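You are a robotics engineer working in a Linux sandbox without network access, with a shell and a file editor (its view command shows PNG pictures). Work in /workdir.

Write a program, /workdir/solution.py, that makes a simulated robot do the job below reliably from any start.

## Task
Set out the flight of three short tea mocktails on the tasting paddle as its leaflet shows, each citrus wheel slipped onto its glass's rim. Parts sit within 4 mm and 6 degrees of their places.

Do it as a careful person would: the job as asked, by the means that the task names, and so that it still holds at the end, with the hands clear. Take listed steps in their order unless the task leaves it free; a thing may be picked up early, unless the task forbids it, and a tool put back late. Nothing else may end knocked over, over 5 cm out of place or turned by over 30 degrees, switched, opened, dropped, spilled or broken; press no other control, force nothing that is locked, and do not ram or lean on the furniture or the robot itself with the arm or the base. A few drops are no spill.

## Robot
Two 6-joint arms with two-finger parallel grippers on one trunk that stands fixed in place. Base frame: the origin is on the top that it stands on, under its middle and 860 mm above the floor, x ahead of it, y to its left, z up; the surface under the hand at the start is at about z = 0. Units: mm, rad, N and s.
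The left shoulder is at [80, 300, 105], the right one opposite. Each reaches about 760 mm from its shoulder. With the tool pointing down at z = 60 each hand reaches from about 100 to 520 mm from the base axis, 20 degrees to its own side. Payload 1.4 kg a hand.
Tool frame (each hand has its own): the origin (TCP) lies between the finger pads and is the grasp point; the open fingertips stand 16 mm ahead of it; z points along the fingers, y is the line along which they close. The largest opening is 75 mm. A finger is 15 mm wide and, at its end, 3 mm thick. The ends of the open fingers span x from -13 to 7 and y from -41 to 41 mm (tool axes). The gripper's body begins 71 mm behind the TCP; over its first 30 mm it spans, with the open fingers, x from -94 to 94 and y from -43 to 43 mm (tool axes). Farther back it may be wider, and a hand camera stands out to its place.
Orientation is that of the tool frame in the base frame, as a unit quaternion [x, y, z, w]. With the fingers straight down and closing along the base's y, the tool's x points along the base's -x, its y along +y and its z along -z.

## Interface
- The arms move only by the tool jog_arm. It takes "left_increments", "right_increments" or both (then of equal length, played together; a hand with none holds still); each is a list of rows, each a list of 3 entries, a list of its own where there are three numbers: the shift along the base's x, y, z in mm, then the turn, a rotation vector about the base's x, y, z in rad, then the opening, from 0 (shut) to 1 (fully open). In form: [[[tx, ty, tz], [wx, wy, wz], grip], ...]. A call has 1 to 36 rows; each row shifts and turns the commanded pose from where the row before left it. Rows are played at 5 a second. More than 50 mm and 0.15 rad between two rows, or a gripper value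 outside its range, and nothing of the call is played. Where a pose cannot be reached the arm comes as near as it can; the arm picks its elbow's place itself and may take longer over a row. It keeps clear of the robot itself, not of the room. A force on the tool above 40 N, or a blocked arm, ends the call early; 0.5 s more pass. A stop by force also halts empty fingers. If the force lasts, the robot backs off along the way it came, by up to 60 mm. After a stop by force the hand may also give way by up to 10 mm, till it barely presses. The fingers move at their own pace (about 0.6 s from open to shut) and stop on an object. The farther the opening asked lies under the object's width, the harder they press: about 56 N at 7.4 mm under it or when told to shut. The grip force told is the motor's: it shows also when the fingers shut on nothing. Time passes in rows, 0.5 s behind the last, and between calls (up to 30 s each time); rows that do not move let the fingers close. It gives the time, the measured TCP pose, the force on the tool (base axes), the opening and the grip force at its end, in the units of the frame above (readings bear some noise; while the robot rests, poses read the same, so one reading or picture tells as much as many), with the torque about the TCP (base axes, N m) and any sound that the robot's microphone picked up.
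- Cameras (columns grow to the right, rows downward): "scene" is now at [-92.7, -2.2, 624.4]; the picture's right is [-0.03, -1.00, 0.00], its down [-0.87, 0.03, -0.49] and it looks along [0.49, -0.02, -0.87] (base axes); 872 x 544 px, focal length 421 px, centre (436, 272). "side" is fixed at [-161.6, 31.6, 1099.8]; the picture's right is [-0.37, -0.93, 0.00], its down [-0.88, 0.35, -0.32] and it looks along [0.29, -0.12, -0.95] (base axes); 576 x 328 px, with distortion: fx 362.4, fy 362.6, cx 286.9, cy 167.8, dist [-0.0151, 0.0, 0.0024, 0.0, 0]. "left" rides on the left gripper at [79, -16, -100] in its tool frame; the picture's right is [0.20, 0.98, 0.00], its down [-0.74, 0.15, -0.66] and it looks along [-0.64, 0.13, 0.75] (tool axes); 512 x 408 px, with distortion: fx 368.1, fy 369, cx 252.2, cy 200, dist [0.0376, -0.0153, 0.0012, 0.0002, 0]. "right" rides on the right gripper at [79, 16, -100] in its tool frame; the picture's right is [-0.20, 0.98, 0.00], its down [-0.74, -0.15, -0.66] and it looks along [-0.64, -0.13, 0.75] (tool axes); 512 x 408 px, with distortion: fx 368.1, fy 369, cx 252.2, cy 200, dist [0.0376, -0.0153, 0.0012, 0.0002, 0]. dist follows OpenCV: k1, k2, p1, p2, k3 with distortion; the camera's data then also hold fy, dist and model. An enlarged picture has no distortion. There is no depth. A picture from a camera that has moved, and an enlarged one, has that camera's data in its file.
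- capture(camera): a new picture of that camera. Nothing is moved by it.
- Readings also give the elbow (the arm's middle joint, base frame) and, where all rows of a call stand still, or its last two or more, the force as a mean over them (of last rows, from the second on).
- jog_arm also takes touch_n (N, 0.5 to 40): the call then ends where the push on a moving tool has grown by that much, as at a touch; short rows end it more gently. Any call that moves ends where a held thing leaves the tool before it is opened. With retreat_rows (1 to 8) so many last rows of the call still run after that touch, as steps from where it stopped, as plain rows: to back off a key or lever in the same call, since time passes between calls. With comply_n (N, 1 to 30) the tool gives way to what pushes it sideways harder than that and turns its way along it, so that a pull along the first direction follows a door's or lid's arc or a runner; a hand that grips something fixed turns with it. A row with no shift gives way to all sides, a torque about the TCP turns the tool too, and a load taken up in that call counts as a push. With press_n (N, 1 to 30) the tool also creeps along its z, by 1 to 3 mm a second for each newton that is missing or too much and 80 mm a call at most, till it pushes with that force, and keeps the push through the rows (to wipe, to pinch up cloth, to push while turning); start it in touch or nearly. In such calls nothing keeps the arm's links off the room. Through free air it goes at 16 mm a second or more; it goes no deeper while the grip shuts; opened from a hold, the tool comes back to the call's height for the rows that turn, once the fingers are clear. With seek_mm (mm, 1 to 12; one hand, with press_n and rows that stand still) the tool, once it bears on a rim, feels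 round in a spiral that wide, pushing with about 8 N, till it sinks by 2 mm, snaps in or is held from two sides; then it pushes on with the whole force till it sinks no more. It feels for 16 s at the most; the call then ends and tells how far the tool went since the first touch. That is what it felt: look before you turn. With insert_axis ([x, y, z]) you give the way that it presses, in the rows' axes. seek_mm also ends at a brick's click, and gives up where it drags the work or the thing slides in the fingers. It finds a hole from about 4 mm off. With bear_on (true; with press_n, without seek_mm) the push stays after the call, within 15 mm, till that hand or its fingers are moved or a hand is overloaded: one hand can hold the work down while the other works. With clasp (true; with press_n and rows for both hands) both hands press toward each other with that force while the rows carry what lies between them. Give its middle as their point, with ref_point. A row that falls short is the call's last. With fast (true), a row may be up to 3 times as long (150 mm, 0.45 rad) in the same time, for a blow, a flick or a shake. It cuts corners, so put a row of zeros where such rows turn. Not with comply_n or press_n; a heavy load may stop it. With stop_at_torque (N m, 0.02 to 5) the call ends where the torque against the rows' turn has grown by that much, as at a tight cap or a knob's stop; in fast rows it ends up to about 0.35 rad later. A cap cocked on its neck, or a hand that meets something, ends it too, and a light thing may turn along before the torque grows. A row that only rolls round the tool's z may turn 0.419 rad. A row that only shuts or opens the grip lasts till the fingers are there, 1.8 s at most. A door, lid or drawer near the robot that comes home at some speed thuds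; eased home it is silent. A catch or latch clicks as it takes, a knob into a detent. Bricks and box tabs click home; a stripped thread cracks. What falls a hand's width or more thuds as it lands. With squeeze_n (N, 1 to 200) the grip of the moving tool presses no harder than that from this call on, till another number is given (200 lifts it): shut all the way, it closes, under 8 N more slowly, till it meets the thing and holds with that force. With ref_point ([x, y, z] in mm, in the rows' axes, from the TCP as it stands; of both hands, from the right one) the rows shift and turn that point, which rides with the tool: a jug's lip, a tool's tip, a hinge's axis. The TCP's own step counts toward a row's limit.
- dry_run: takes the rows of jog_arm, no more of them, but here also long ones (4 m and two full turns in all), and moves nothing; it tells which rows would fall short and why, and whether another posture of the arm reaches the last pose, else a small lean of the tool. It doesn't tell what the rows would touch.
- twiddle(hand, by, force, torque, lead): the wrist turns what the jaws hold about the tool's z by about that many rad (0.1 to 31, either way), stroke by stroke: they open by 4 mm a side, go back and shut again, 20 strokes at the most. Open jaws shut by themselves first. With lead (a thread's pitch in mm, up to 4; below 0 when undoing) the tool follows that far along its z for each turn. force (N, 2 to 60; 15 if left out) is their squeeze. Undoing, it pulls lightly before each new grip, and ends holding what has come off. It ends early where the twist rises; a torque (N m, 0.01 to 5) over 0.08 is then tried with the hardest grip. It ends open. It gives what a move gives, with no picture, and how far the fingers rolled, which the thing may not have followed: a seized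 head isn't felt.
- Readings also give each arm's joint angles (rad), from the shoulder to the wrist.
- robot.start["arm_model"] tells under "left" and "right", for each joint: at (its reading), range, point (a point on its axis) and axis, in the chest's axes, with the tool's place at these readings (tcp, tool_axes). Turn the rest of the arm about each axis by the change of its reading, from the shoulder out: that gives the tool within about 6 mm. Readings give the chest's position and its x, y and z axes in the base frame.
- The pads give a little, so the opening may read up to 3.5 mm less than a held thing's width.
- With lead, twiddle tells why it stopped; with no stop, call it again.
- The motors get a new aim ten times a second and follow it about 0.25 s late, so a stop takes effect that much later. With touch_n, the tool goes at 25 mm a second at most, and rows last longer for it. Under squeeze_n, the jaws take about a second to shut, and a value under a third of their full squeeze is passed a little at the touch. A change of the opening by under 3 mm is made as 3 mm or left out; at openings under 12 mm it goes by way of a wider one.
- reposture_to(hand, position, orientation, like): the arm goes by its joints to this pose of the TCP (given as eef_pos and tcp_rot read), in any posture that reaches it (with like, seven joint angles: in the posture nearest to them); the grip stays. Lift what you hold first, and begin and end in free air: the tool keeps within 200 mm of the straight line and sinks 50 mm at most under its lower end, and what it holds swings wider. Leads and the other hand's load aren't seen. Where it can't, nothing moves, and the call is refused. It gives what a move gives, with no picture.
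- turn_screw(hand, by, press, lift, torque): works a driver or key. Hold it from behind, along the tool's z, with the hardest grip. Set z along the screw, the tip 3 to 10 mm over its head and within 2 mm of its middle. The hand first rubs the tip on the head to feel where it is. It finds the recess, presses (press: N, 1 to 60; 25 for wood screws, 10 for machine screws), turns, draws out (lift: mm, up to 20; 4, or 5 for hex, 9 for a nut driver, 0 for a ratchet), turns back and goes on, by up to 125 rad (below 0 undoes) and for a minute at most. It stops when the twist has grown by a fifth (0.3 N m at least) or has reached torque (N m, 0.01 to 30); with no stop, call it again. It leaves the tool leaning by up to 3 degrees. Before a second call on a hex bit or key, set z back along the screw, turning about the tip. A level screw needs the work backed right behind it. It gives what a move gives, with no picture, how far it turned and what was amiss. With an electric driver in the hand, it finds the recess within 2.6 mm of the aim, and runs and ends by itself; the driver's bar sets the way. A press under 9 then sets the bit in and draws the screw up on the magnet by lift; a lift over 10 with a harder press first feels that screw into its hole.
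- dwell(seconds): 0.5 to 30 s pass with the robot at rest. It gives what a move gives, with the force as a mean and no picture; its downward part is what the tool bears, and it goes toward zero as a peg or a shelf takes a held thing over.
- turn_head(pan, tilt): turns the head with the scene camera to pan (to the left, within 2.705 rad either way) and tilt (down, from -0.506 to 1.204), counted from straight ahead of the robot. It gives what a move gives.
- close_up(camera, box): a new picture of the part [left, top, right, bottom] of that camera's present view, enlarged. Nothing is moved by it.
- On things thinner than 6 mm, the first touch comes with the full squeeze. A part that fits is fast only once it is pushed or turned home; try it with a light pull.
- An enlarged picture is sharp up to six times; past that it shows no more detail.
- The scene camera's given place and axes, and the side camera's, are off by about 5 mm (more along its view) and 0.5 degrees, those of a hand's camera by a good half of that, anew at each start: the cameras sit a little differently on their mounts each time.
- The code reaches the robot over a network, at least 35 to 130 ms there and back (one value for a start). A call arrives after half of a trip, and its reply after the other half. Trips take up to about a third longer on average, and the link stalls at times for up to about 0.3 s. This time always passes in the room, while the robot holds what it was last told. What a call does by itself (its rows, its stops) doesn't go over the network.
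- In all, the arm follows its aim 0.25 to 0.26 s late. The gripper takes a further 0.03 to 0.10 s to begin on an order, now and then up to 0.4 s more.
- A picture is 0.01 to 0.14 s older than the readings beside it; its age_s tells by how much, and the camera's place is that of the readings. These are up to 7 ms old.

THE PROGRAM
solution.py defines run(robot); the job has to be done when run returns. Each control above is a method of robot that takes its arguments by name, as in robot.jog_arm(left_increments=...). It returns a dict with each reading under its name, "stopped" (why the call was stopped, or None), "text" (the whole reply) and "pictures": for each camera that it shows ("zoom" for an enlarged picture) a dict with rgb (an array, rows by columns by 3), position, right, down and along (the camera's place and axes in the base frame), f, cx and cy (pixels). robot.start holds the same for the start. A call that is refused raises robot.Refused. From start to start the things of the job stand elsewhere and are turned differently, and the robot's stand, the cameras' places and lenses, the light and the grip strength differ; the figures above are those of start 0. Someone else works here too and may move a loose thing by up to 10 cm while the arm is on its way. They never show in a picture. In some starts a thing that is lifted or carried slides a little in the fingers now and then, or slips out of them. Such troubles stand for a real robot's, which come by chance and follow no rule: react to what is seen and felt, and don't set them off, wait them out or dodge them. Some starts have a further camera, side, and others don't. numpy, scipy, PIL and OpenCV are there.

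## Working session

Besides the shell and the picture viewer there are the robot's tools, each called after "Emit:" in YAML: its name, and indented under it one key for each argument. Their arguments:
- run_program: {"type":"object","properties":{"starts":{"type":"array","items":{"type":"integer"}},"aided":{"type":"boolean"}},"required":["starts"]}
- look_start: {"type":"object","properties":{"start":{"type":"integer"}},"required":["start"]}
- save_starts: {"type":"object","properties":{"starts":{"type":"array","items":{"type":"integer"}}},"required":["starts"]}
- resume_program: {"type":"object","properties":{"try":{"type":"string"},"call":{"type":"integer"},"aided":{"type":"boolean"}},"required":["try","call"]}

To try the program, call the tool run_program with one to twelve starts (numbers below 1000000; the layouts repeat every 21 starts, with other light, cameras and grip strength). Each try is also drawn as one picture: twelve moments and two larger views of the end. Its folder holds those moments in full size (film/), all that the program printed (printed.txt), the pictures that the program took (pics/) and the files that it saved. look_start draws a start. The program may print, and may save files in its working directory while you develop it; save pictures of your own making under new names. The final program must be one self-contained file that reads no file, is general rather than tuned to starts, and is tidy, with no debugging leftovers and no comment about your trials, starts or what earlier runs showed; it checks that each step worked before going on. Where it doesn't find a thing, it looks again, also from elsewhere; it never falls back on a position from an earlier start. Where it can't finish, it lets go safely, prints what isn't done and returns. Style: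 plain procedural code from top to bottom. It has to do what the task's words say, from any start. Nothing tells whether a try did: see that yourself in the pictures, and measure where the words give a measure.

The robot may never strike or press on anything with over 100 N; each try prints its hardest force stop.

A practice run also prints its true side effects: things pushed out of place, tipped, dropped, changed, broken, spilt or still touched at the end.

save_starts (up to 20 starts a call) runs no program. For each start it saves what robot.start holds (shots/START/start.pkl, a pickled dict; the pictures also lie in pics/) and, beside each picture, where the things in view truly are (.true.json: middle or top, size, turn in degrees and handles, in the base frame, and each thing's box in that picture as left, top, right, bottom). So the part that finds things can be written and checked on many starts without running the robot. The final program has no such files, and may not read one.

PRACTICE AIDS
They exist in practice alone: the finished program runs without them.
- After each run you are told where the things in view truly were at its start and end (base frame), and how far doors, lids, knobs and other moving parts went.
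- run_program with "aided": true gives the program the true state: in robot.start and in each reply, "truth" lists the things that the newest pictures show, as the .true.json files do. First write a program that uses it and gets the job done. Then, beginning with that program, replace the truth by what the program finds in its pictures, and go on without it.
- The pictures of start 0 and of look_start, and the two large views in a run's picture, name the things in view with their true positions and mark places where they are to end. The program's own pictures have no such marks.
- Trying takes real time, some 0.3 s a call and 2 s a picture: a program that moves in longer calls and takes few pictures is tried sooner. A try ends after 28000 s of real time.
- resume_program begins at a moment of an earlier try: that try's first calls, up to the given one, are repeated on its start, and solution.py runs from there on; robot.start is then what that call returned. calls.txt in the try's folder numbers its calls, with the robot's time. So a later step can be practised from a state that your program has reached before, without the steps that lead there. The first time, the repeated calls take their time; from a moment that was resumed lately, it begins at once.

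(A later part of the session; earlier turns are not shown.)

```bash
cd /workdir; cat dev/mock.py dev/d3.py dev/off.py dev/ed.py dev/brief.py; cat dev/e10.py
```

```text
"mock.py starts...: kinematic dry run of the whole job (no vision), to test the planner"
exec(open('/workdir/dev/off.py').read())
import traceback
class Mock:
    def __init__(s,start):
        s.start=start;s.q={h:read_joints(h,start) for h in SIDE};s.cmd={h:forward(FEET[h],s.q[h]) for h in SIDE};s.w={h:75. for h in SIDE};s.rows=0;s.calls=0;s.hold=0
    def reply(s):
        r={'stopped':None}
        for h in SIDE:
            a,b,c,d,e,f=s.q[h];sg=SIDE[h]
            r[h+'_joint angles']=[-sg*a,b,0,c,d,np.pi/2-sg*e,-sg*f];r[h+'_eef_pos']=s.cmd[h][:3,3].copy();r[h+'_width']=s.w[h];r[h+'_grasp_force']=10
        return r
    def jog_arm(s,**k):
        s.calls+=1
        for h in SIDE:
            for t,w,g in k.get(h+'_increments',[]):
                assert norm(t)<50 and norm(w)<.15
                s.cmd[h]=frame(s.cmd[h][:3,3]+t,w)@frame(turn=turn_of(s.cmd[h]));s.q[h]=inverse(FEET[h],s.cmd[h]);s.w[h]=75*g if g else s.hold-1;s.rows+=1
        return s.reply()
def survey(world):
    for hand in SIDE: follow(world, hand, [parked(hand, 0), parked(hand)], 28.0)
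    truth_things(world,shot_truth(S))
def take_picture(*a): return None
def observe(*a): return True
def observe_fingers(*a): return True
_take=take;_travel=travel;_nw=new_world;out=[]
def new_world(r):
    global W;W=_nw(r);return W
def take(w,t,plan):
    w.robot.hold=HANDLING[t.kind].width;out.append('%s%s%d/%.0f'%(t.kind[0],plan.hand[0].upper(),round(np.arccos(-(plan.turn @ plan.grip)[2, 2]) / DEG),plan.cost));return _take(w,t,plan)
def travel(w,h,g):
    global LAST;LAST=(h,g);t=time.time();r=_travel(w,h,g)
    if time.time()-t>4: out.append('(%.0fs)'%(time.time()-t))
    return r
_print=print
def print(*a): pass
ONLY=('flask','glass','ball','wheel','card')
if __name__=='__main__':
  for S in map(int,sys.argv[1:]):
    out.clear();t0=time.time();R=Mock(pickle.load(open(f'/workdir/shots/{S}/start.pkl','rb')))
    try: run(R)
    except Exception as e:
        out.append('!! %r line %s'%(e,[f.lineno for f in traceback.extract_tb(e.__traceback__) if 'p8' in f.filename]))
    _print(S,' '.join(out),'%.0fs'%(time.time()-t0),R.calls,flush=True)
exec(open('/workdir/dev/d1.py').read().split('def likely_poses')[0])
PARTS=[('paddle',[None]),('tray',['black']),('flask',['red','yellow','green']),('glass',[None]*3),('card',['red','yellow','green']),('wheel',['lemon','lime','orange']),('ball',['white']*3)]
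exec(open('/workdir/dev/rep.py').read()[open('/workdir/dev/rep.py').read().index('def facing'):]);ims=[]
CAND=[]
exec(open('/workdir/dev/p6_find.py').read().replace("found.append((score, pose, picture))","found.append((score, pose, picture));CAND.append(found[-1])"))
for s in map(int,sys.argv[1:]):
    w,pics,T=survey_data(s);t0=time.time();out=[]
    whole=prepared('scene',load(glob.glob('/workdir/runs/019_start%d/pics/006_scene.png'%s)[0]))
    for kind,cols in PARTS:
        for k,c in enumerate(cols):
            th=Record(name='paddle' if kind=='paddle' else f'{kind} {k}',kind=kind,colour=c,shape=SHAPES[kind],stand=list(STANDS.get(kind,[])),lost=True,parent=None);w.things[th.name]=th
            CAND.clear();find(w,pics[1:2] if kind=='paddle' else pics[:3],th)
            tt=[t for t in T if kind_of(t['name'])==kind and (kind not in('flask','wheel','card') or t['name'].startswith(c))]
            if kind=='tray':
                out.append('tray %s %s'%(None if th.lost else pose_of(w,th.name)[:2,3].astype(int),np.array(sorted([c[0] for c in CAND])[::-1][:3])));continue
            D=lambda P:min(norm(P[:2,3]-true_pose(t)[:2,3]) for t in tt)
            fs=max([c[0] for c in CAND if D(c[1])>25]+[0])
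            if (kind,k) in(('wheel',2),('ball',2)) and fs:
                sc,P,p=[c for c in CAND if c[0]==fs][0];rel=inv(camera_pose(w,'scene'))@P;im,to=facing(p,rel,(0,0,0),60,50,2.5);dots(im,to(th.shape.outline(inv(rel)[:3,3])[:,:3]));cv2.putText(im,'%d %.2f %s'%(s,sc,P[:2,3].astype(int)),(3,15),0,.6,(255,255,255),2);ims.append(im)
            if th.lost: out.append('%s LOST/%.2f'%(kind[0],fs));continue
            P=pose_of(w,th.name);ts=max(c[0] for c in CAND if norm(c[1][:2,3]-th.pose[:2,3])<1)
            out.append('%s%.0f:%.0f/%.0f'%(kind[0],D(P),100*ts,100*fs))
    print(s,' '.join(out),'%.0fs'%(time.time()-t0),flush=True)
"offline helpers: exec the program parts into this namespace"
import glob,json,pickle,os,sys,time
for _f in sorted(glob.glob('/workdir/dev/p[0-9]_*.py')): exec(compile(open(_f).read(),_f,'exec'))
np.set_printoptions(suppress=True,linewidth=220,precision=2)
def load(f):
    c=json.load(open(f[:-4]+'.json')); c['rgb']=cv2.imread(f)[:,:,::-1].copy()
    if 'dist' in c:
        K=np.array([[c['f'],0,c['cx']-.5],[0,c['fy'],c['cy']-.5],[0,0,1]]);K2=K.copy();K2[1,1]=c['f']
        c['rgb']=cv2.undistort(c['rgb'],K,np.array(c['dist']),None,K2)
    return c
def calls(run):
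    L=pickle.load(open(run+'/log.pkl','rb'));fs=[f for f in sorted(glob.glob(run+'/pics/*.png'),key=lambda f:int(os.path.basename(f).split('_')[0])) if '/000_' not in f];k=0;out=[]
    for i,(n,a,r) in enumerate(L):
        f=None
        if i and r.get('pictures'): f=fs[k];k+=1
        out.append((n,a,r,f))
    for cam in out[0][2]['pictures']: out[0][2]['pictures'][cam]['rgb']=np.zeros((544,872,3) if cam=='scene' else (408,512,3),'u1')
    return out
def kind_of(name): return name.split()[-1]
def true_pose(t):
    k=kind_of(t['name']);T=frame(t['centre'],t['yaw']*DEG*UP)
    return T@frame({'paddle':(-30,0,-9),'flask':(0,0,-48.5),'glass':(0,0,-45),'card':(0,0,-20),'wheel':(0,0,-0.3)}.get(k,(0,0,0)))
def overlay(pic,edge,rel,im=None,col=(0,255,0),s=1):
    im=cv2.resize(pic.rgb,None,fx=s,fy=s,interpolation=cv2.INTER_CUBIC) if im is None else im
    for u in project(pic,carried(rel,edge[:,:3]))*s-.5: cv2.circle(im,(int(u[0]*16),int(u[1]*16)),13,col,-1,16,4)
    return im
def save(f,im): cv2.imwrite(f,np.ascontiguousarray(im[:,:,::-1]))
def tile(ims,cols,w=None):
    if w: ims=[cv2.resize(i,(w,i.shape[0]*w//i.shape[1]),interpolation=cv2.INTER_AREA) for i in ims]
    h=max(i.shape[0] for i in ims);W=max(i.shape[1] for i in ims);ims=[cv2.copyMakeBorder(i,0,h-i.shape[0],0,W-i.shape[1],0) for i in ims]
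    while len(ims)%cols: ims.append(ims[0]*0)
    return np.vstack([np.hstack(ims[i:i+cols]) for i in range(0,len(ims),cols)])
STANDS={'card':[box((-40,40),(-16,16),(-6,11))],'wheel':[box((-1.5,1.5),(-29,29),(-27.5,2)),box((-28,28),(-29,29),(-27.5,-23.5))]}
def truth_things(w,T):
    n={}
    for t in T:
        kd=kind_of(t['name']);n[kd]=n.get(kd,0)+1
        if kd not in SHAPES: continue
        name='paddle' if kd=='paddle' else f'{kd} {n[kd]}' if kd in('glass','ball') else t['name'].split()[0]+' '+kd
        th=Record(name=name,kind=kd,shape=SHAPES[kd],stand=list(STANDS.get(kd,[])));w.things[name]=th
        P=true_pose(t)
        if kd in('glass','ball','flask'): P=frame(P[:3,3])
        put(w,th,None,P,spread((1,1,.02),(.01,.01,.5)))
def shot_truth(s):
    T=[]
    for f in sorted(glob.glob(f'/workdir/shots/{s}/pics/*.true.json')):
        for t in json.load(open(f))['things']:
            if not any(t['name']==u['name'] and t['centre']==u['centre'] for u in T): T.append(t)
    return T
import glob
def sub(a,b,count=1):
    hits=[f for f in glob.glob('/workdir/dev/p[0-9]_*.py') if a in open(f).read()]
    assert len(hits)==1,(hits,a);s=open(hits[0]).read();assert count==0 or s.count(a)==count,(s.count(a),a);open(hits[0],'w').write(s.replace(a,b))
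def between(a,b,new):
    "replace from a up to (not including) b; b=None: to the end of the file"
    hits=[f for f in glob.glob('/workdir/dev/p[0-9]_*.py') if a in open(f).read()]
    assert len(hits)==1,(hits,a);s=open(hits[0]).read();i=s.index(a);j=len(s) if b is None else s.index(b,i+1);open(hits[0],'w').write(s[:i]+new+s[j:])
"brief.py run: one line per part"
import sys,glob,re
for run in sys.argv[1:]:
  for d in sorted(glob.glob('/workdir/runs/%s*'%run)):
    print('#',d[-12:]);cur=None;last='';line=''
    for l in open(d+'/log.txt'):
        l=re.sub(r'\s+',' ',l.strip()).replace('[ ','[').replace(' ]',']')
        m=re.search(r'== (\w+ \w+) (.*)',l)
        if m: print(line);cur=m[1];line=l.replace('== ','');continue
        if cur and ' '+cur+' ' in ' '+l and 'err' in l: last=l[l.index('err')+4:]+' '+re.search(r'(NO )?\d\.\d\d(?=/)',l)[0]
        if ' down ' in l: line+=' | pre '+last
        if ' seat ' in l: line+=' | seat '+l[l.index('seat')+5:]+' '+last
        if ' left [' in l and 'travel' not in l: line+=' | left '+last
        if 'Trouble' in l or '!!' in l or 'Error' in l: line+='\n     '+l[:150]+'\n     '
    print(line)
def run(robot):
    world = new_world(robot)
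    robot.turn_head(pan=0.0, tilt=1.07)
    for hand in SIDE:
        follow(world, hand, [parked(hand, 0), parked(hand), np.array([125*DEG*SIDE[hand],.3,.75,1.45,0,0])], 28.0)
    reply = robot.capture(camera="scene")
    world.cameras["scene"].mount = given_pose(reply["pictures"]["scene"])
    for low, high in ((-600, -150), (-230, 230), (150, 600)):
        take_picture(world, "scene", [(x, y, z) for x in (10, 490) for y in (low, high) for z in (0, 90)])
    for xs in ((0,290),(220,510)):
      for low, high in ((-600, -150), (-230, 230), (150, 600)):
        take_picture(world, "scene", [(x, y, z) for x in xs for y in (low, high) for z in (0, 90)])
```

```bash
cd /workdir; ls runs/015_start0 runs/015_start0/film | head -50; python3 dev/brief.py 015_start0; ls runs/019_start0/pics; cat runs/015_start0/printed.txt | tail -40
```

```text
runs/015_start0:
calls.txt
events.pkl
film
film.png
fits.pkl
log.pkl
log.txt
pics
printed.txt
solution.py

runs/015_start0/film:
00_0s.png
01_43s.png
02_95s.png
03_140s.png
04_208s.png
05_284s.png
06_448s.png
07_624s.png
08_818s.png
09_959s.png
10_1125s.png
11_1262s.png
# s/015_start0

[25] red flask 0 left 1.4 tilt 0 | pre [0. -0.2 0.3] tilt 0/0.4 0.46 | seat [0.5 0.9 0.7] [-0.7 0.2 0.2] tilt 0/1.2 0.42 | left [-0.4 0.1 -0.6] tilt 0/0.6 0.42
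[91] yellow flask 1 right 0.1 tilt 10 | pre [-0.1 -0.2 0.6] tilt 2/0.6 0.44 | seat [-0.2 0.8 2.] [-0.2 -0.2 0.5] tilt 1/0.6 NO 0.22 | left [0.1 0.6 -0.7] tilt 0/0.3 0.38
[158] green flask 2 right 0.1 tilt 10 | pre [1.1 -0. -0.5] tilt 1/0.4 0.45 | seat [-0. 0.3 0.1] [0.8 -0.3 -0.4] tilt 1/1.1 0.33 | left [1.4 0.4 -1.3] tilt 0/0.2 0.34
[222] glass 2 2 left 0.6 tilt 20 | pre [-0.5 0.2 0.9] tilt 1/0.7 0.34 | seat [-0.5 -0.4 0.6] [-1.3 0.6 0.5] tilt 1/0.8 0.49 | left [-1.3 -0.3 0.6] tilt 0/0.1 0.49
[285] glass 1 1 left 0.7 tilt 10 | pre [0.8 -0.2 0.7] tilt 1/0.2 0.44 | seat [0.2 0.5 0.7] [-0. 0.4 0.7] tilt 1/0.2 0.45 | left [0.5 -0.1 -0.3] tilt 0/0.8 0.48
[347] glass 3 0 left 0.4 tilt 10 | pre [0.3 -0.2 0.4] tilt 0/0.1 0.41 | seat [-0.1 0. -0.] [-0.3 -0.3 -0.] tilt 0/0.4 0.37 | left [-1.3 -0.4 0.4] tilt 0/0.4 0.46
[411] ball 3 2 right 19.9 tilt 5 | pre [-0. -0.1 0.7] tilt 11/14.2 0.78 | seat [-0. 0.2 8.3] [-0.5 -0.3 0.3] tilt 12/14.7 0.70 | left [-0.7 -0.1 -1.] tilt 12/0.1 0.33
[484] ball 1 1 left 19.7 tilt 10 | pre [-0.3 -0. 0.8] tilt 25/15.2 0.66 | seat [-0.4 0. 7.3] [-0.6 0.3 0.3] tilt 25/17.0 0.83 | left [-0.7 0.4 -0.9] tilt 25/0.0 0.40
[557] ball 2 0 left 19.7 tilt 5 | pre [-0.4 -0.3 0.9] tilt 10/15.0 0.82 | seat [-0.2 -0.8 9.] [-0.4 -0.3 1.] tilt 10/15.0 0.82 | left [-0.2 -0.4 -0.3] tilt 10/0.1 0.47
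[627] orange wheel 0 right 7.6 tilt 30 | pre [-0.7 0.5 1.4] tilt 0/0.6 0.40 | seat [-0.2 -0.4 0.7] [-1. -0.1 1.7] tilt 6/1.9 0.38 | left [-0.1 -0.6 -0.1] tilt 6/0.9 0.36
[712] lemon wheel 1 right 6.0 tilt 10 | pre [-0.5 0.5 0.3] tilt 2/0.5 0.42 | seat [-0. 0.6 8.9] [-1.1 -0. 0.9] tilt 1/2.2 0.44 | left [-0.6 0.5 0.6] tilt 18/0.6 0.52
[783] lime wheel 2 right 6.2 tilt 10 | pre [0.9 0.1 0.3] tilt 1/0.3 0.44 | seat [-1.8 0.1 -0.] [0.5 -0.4 0.9] tilt 6/0.7 0.48 | left [-0.1 0. 0.8] tilt 7/3.3 0.40
[857] red card 0 left 9.9 tilt 41 | pre [-0.8 -0.3 0.3] tilt 4/4.6 0.51 | seat [1. 0.8 2.2] [-0.1 0.1 0.1] tilt 4/4.8 0.55 | left [-0. 0.7 -2.7] tilt 5/1.7 0.60
[933] green card 2 right 8.9 tilt 34 | pre [-0.6 0.6 0.9] tilt 4/3.7 0.66 | seat [-0.9 1.1 1.5] [0.6 0.2 -0.5] tilt 3/3.8 0.66 | left [-0.5 0.2 -1.2] tilt 4/2.3 0.64
[1005] yellow card 1 right 12.4 tilt 27 | pre [-0.3 -0.3 0.8] tilt 4/4.1 0.49 | seat [-0.8 1.2 1.6] [0. 0.1 -0.5] tilt 4/4.3 0.72 | left [1. 0.2 -1.9] tilt 0/1.1 0.64
000_left.json
000_left.png
000_right.json
000_right.png
000_scene.json
000_scene.png
000_side.json
000_side.png
006_scene.json
006_scene.png
007_zoom.json
007_zoom.png
008_zoom.json
008_zoom.png
009_zoom.json
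009_zoom.png
010_zoom.json
010_zoom.png
011_zoom.json
011_zoom.png
012_zoom.json
012_zoom.png
013_zoom.json
013_zoom.png
014_zoom.json
014_zoom.png
015_zoom.json
015_zoom.png
```

View /workdir/start0/pics/000_scene.png

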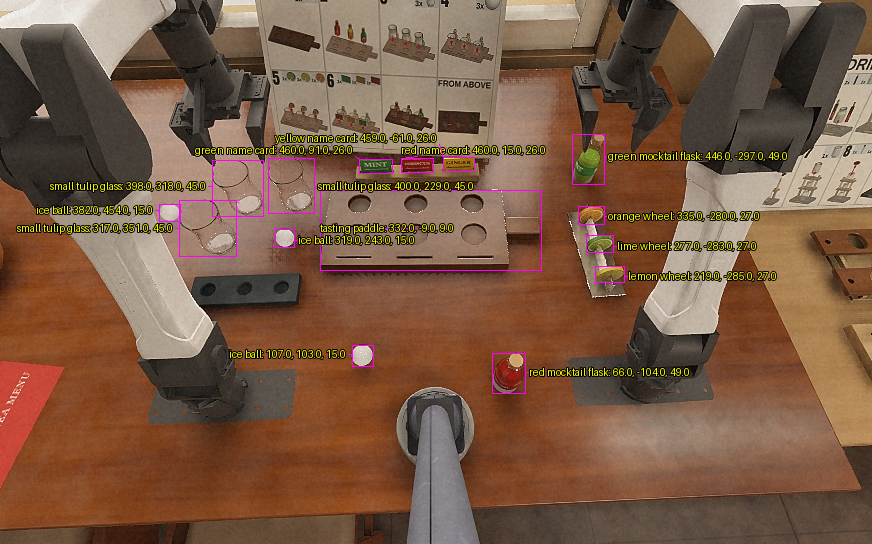

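View /workdir/runs/015_start0/film.png

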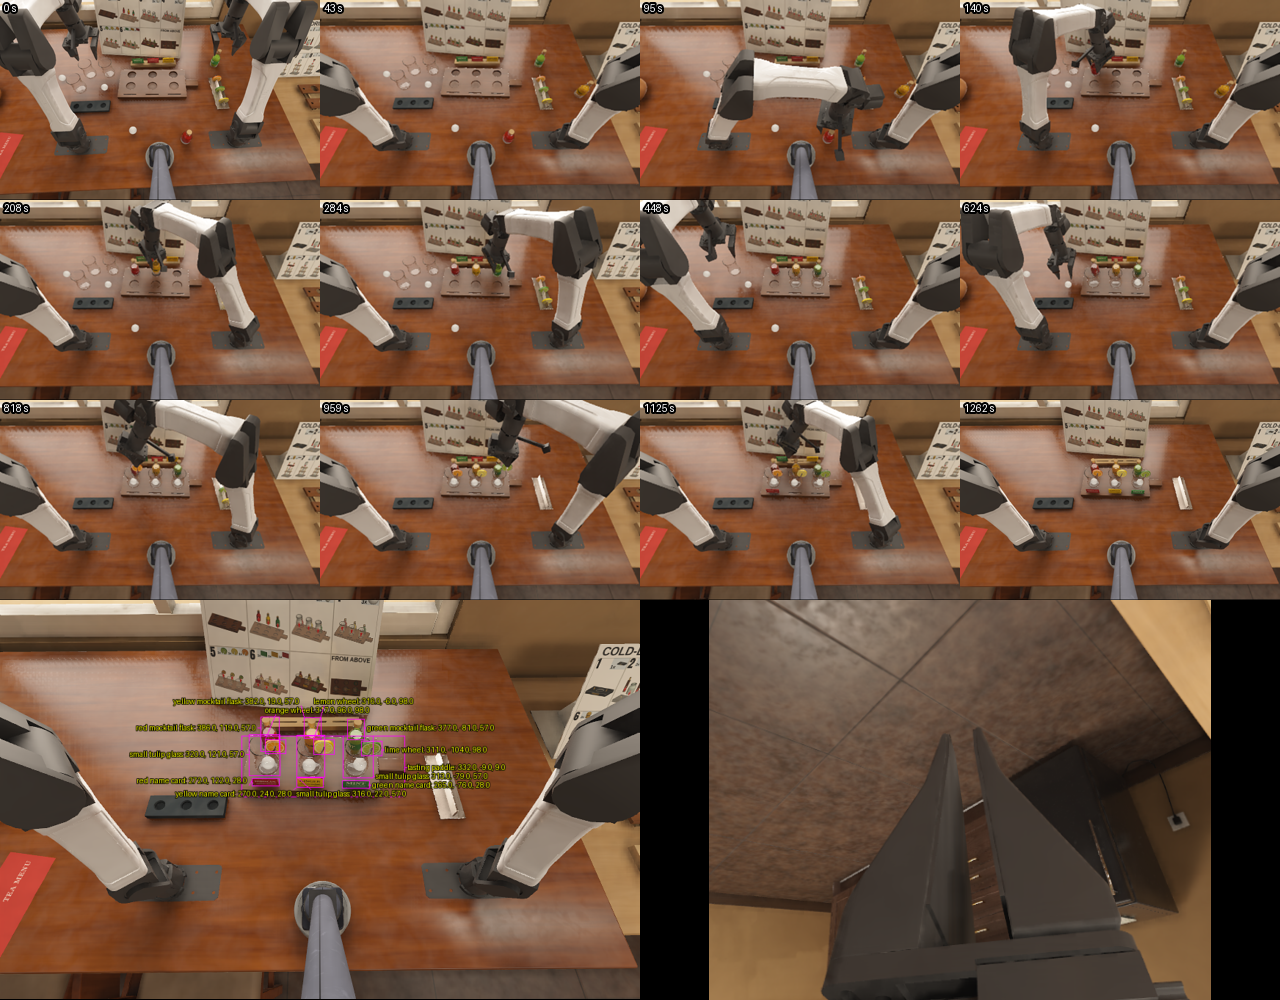

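```bash
cd /workdir; cat runs/015_start0/log.txt | sed -n 1,60p; ls tmp | head -50
```

```text
[9]   travel left [269.1  85.6 166.4] miss [-0.8 -0.1  1.4]
    l paddle  0.39/332 [-2.8 -1.   0.1 -0.7  0.1  0.1] err [ 0.2 -0.   0. ] tilt 0/0.0
[11]   travel left [196.4  33.7 164.3] miss [-0.7  0.5 -0.7]
    l paddle  0.39/318 [ 0.5  0.7  1.   0.2 -0.2  0.2] err [ 0.2 -0.   0. ] tilt 0/0.0
[13]   travel left [368.1 276.5 158.2] miss [ 0.5  1.6 -0.2]
    l paddle  0.37/342 [-1.4 -1.7 -1.8 -0.2  0.3 -0.3] err [ 0.2 -0.   0. ] tilt 0/0.0
[16]   travel left [-93.2 511.  227. ] miss [ 1.1 -1.5 -1.1]
[18]   travel right [252.9 -70.9 165.3] miss [-1.6  0.7  0.3]
    r paddle  0.33/312 [-23.    1.9  16.5   2.1   3.    0.9] err [ 0.2 -0.   0. ] tilt 0/0.0
[20]   travel right [189.8 -28.1 166.9] miss [-0.2 -0.1  0.1]
    r paddle  0.40/295 [-5.5 -0.6  1.7  0.2  0.9  0.1] err [ 0.2 -0.   0. ] tilt 0/0.0
[22]   travel right [ 361.3 -266.4  165.4] miss [ 2.6 -1.9 -0.1]
    r paddle  0.43/357 [ 8.8 -2.2 -5.4 -0.1 -0.5  0.2] err [ 0.1 -0.   0. ] tilt 0/0.0
[25]   travel right [ -63.8 -499.8  219.2] miss [-0.1  1.3 -1.1]
[25] == red flask 0 left 1.4 tilt 0
[28]   travel left [ 64.8 -90.1 145.9] miss [ 0.4 -0.1  0.9]
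    l red flask  0.46/94 [ 0.2 -1.9  4.9 -1.1  0.2 -0.1] err [0.7 0.  0. ] tilt 0/0.0
[30]   travel left [  67.  -102.8   91.5] miss [0.3 2.  0.7]
    l red flask  0.46/101 [ 0.5 -1.2  1.3 -0.3  0.1 -0.1] err [0.8 0.  0. ] tilt 0/0.0
[38]   glide 0.1 0.3 in 7
    l red flask  0.46/104 [-0.1 -0.1  0.2  0.   0.1  0. ] err [0.8 0.  0. ] tilt 0/0.0
[44]   glide -0.6 0.4 in 5
[45]   shut 36.9 26.7
[50]   glide 0.1 0.4 in 5
    l red flask  0.53/78 [-0.5 -0.   2.2 -0.1  0.9 -0. ] err [1.  0.3 1.2] tilt 0/0.7
[53]   travel left [383.5 120.4  81.4] miss [-1.9  0.9  5.3]
    l paddle  0.40/114 [-1.6 -0.5 -0.9 -0.2  0.2  0.1] err [ 0.1 -0.  -0. ] tilt 0/0.0
    l red flask  0.51/76 [-0.  -0.   0.6  0.1 -0.5  0. ] err [0.6 0.4 0.3] tilt 0/0.7
    s paddle  0.42/174 [ 0.   0.  -0.2 -0.   0.  -0. ] err [ 0.  -0.1 -0. ] tilt 0/0.0
    s red flask  0.39/63 [ 0.3  0.  -0.2  0.1  0.2  0.1] err [0.7 0.  0.1] tilt 0/0.5
[55]   offset [ 0.6 -1.4 32.6]
[67]   glide -0.2 0.5 in 12
    l paddle  0.45/93 [ 0.3 -0.8  0.2 -0.1  0.  -0.2] err [ 0.  -0.1 -0. ] tilt 0/0.0
    l red flask  0.44/78 [-0.1 -0.1  0.1 -0.   0.   0. ] err [ 0.1 -0.2  0.1] tilt 0/0.4
    s paddle  0.50/165 [-0. -0. -0. -0.  0. -0.] err [ 0.  -0.1 -0. ] tilt 0/0.0
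    s red flask  0.46/62 [ 0.   0.1  0.1  0.1 -0.   0. ] err [ 0.  -0.2  0.3] tilt 0/0.4
[69]   offset [-0.4 -0.1 14.8]
[78]   glide -0.0 0.6 in 9
[78]   down [ 0.3 -0.5 -0. ]
    l paddle  0.34/76 [-0.4 -0.9 -0.  -0.2  0.1  0. ] err [ 0. -0. -0.] tilt 0/0.0
    l red flask  0.40/60 [ 0.4  0.4  0.9  0.3 -1.   0.1] err [-0.7  0.2  0.3] tilt 0/1.5
    s paddle  0.48/172 [-0. -0. -0. -0. -0. -0.] err [-0. -0. -0.] tilt 0/0.0
    s red flask  0.42/40 [-0.2  0.1 -0.  -0.   0.3  0.1] err [-0.7  0.2  0.2] tilt 0/1.2
[80]   seat [0.5 0.9 0.7]
[89]   glide -0.2 0.7 in 8
    l paddle  0.43/78 [-0.   0.5  0.1  0.1  0.   0. ] err [-0. -0. -0.] tilt 0/0.0
    l red flask  0.40/86 [ 0.5  0.1  0.8  0.1 -0.8 -0.1] err [-0.6  0.4  0.3] tilt 0/0.9
    s paddle  0.48/166 [-0. -0.  0. -0.  0. -0.] err [-0. -0. -0.] tilt 0/0.0
    s red flask  0.42/64 [-0.1 -0.1 -0.9 -0.4  0.4  0.1] err [-0.4  0.1 -0.6] tilt 0/0.6
[91]   left [ 0.4 -0.  -0.1 -0.4 -0.4  0. ]
[91] == yellow flask 1 right 0.1 tilt 10
[93]   travel left [-98.3 511.8 228.2] miss [-2.2 -3.3  2.1]
[95]   travel right [ 248.4 -433.2  146.9] miss [-2.2  1.5  1.9]
    r yellow flask  0.45/102 [-3.  -3.  -0.4 -1.2  0.2  0.1] err [-0.4 -0.2 -0. ] tilt 0/0.0
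[97]   travel right [ 261.9 -444.3   88.6] miss [-0.4  0.2 -0.2]
    r yellow flask  0.45/104 [-0.1 -0.2 -1.4 -0.1  0.1  0. ] err [-0.4 -0.2 -0. ] tilt 0/0.0
[104]   glide -0.7 0.4 in 6
    r yellow flask  0.43/104 [-0.8  0.4 -0.8  0.   0.1 -0. ] err [-0.4 -0.2 -0. ] tilt 0/0.0
[110]   glide 0.1 0.8 in 5
[111]   shut 36.8 26.6
D.pkl
a.png
b.png
b.py
b0.png
b6.png
c1.pkl
c2.pkl
cal.pkl
cal.py
cal2.py
cal3.py
calb.pkl
f.py
f2.py
f3.py
fr.py
g.pkl
g.py
g1.py
g2.py
j.py
k.py
kc.pkl
kcg.pkl
kcv.pkl
l1
l2
m.py
m0.png
m1.png
m1.txt
m2.png
m2.txt
m3.png
m4.png
o.py
o2.py
p1.py
p1.txt
p2.py
p2.txt
p3.py
pl.py
q.py
rp.py
rr
rr.py
t.py
t1.py
```

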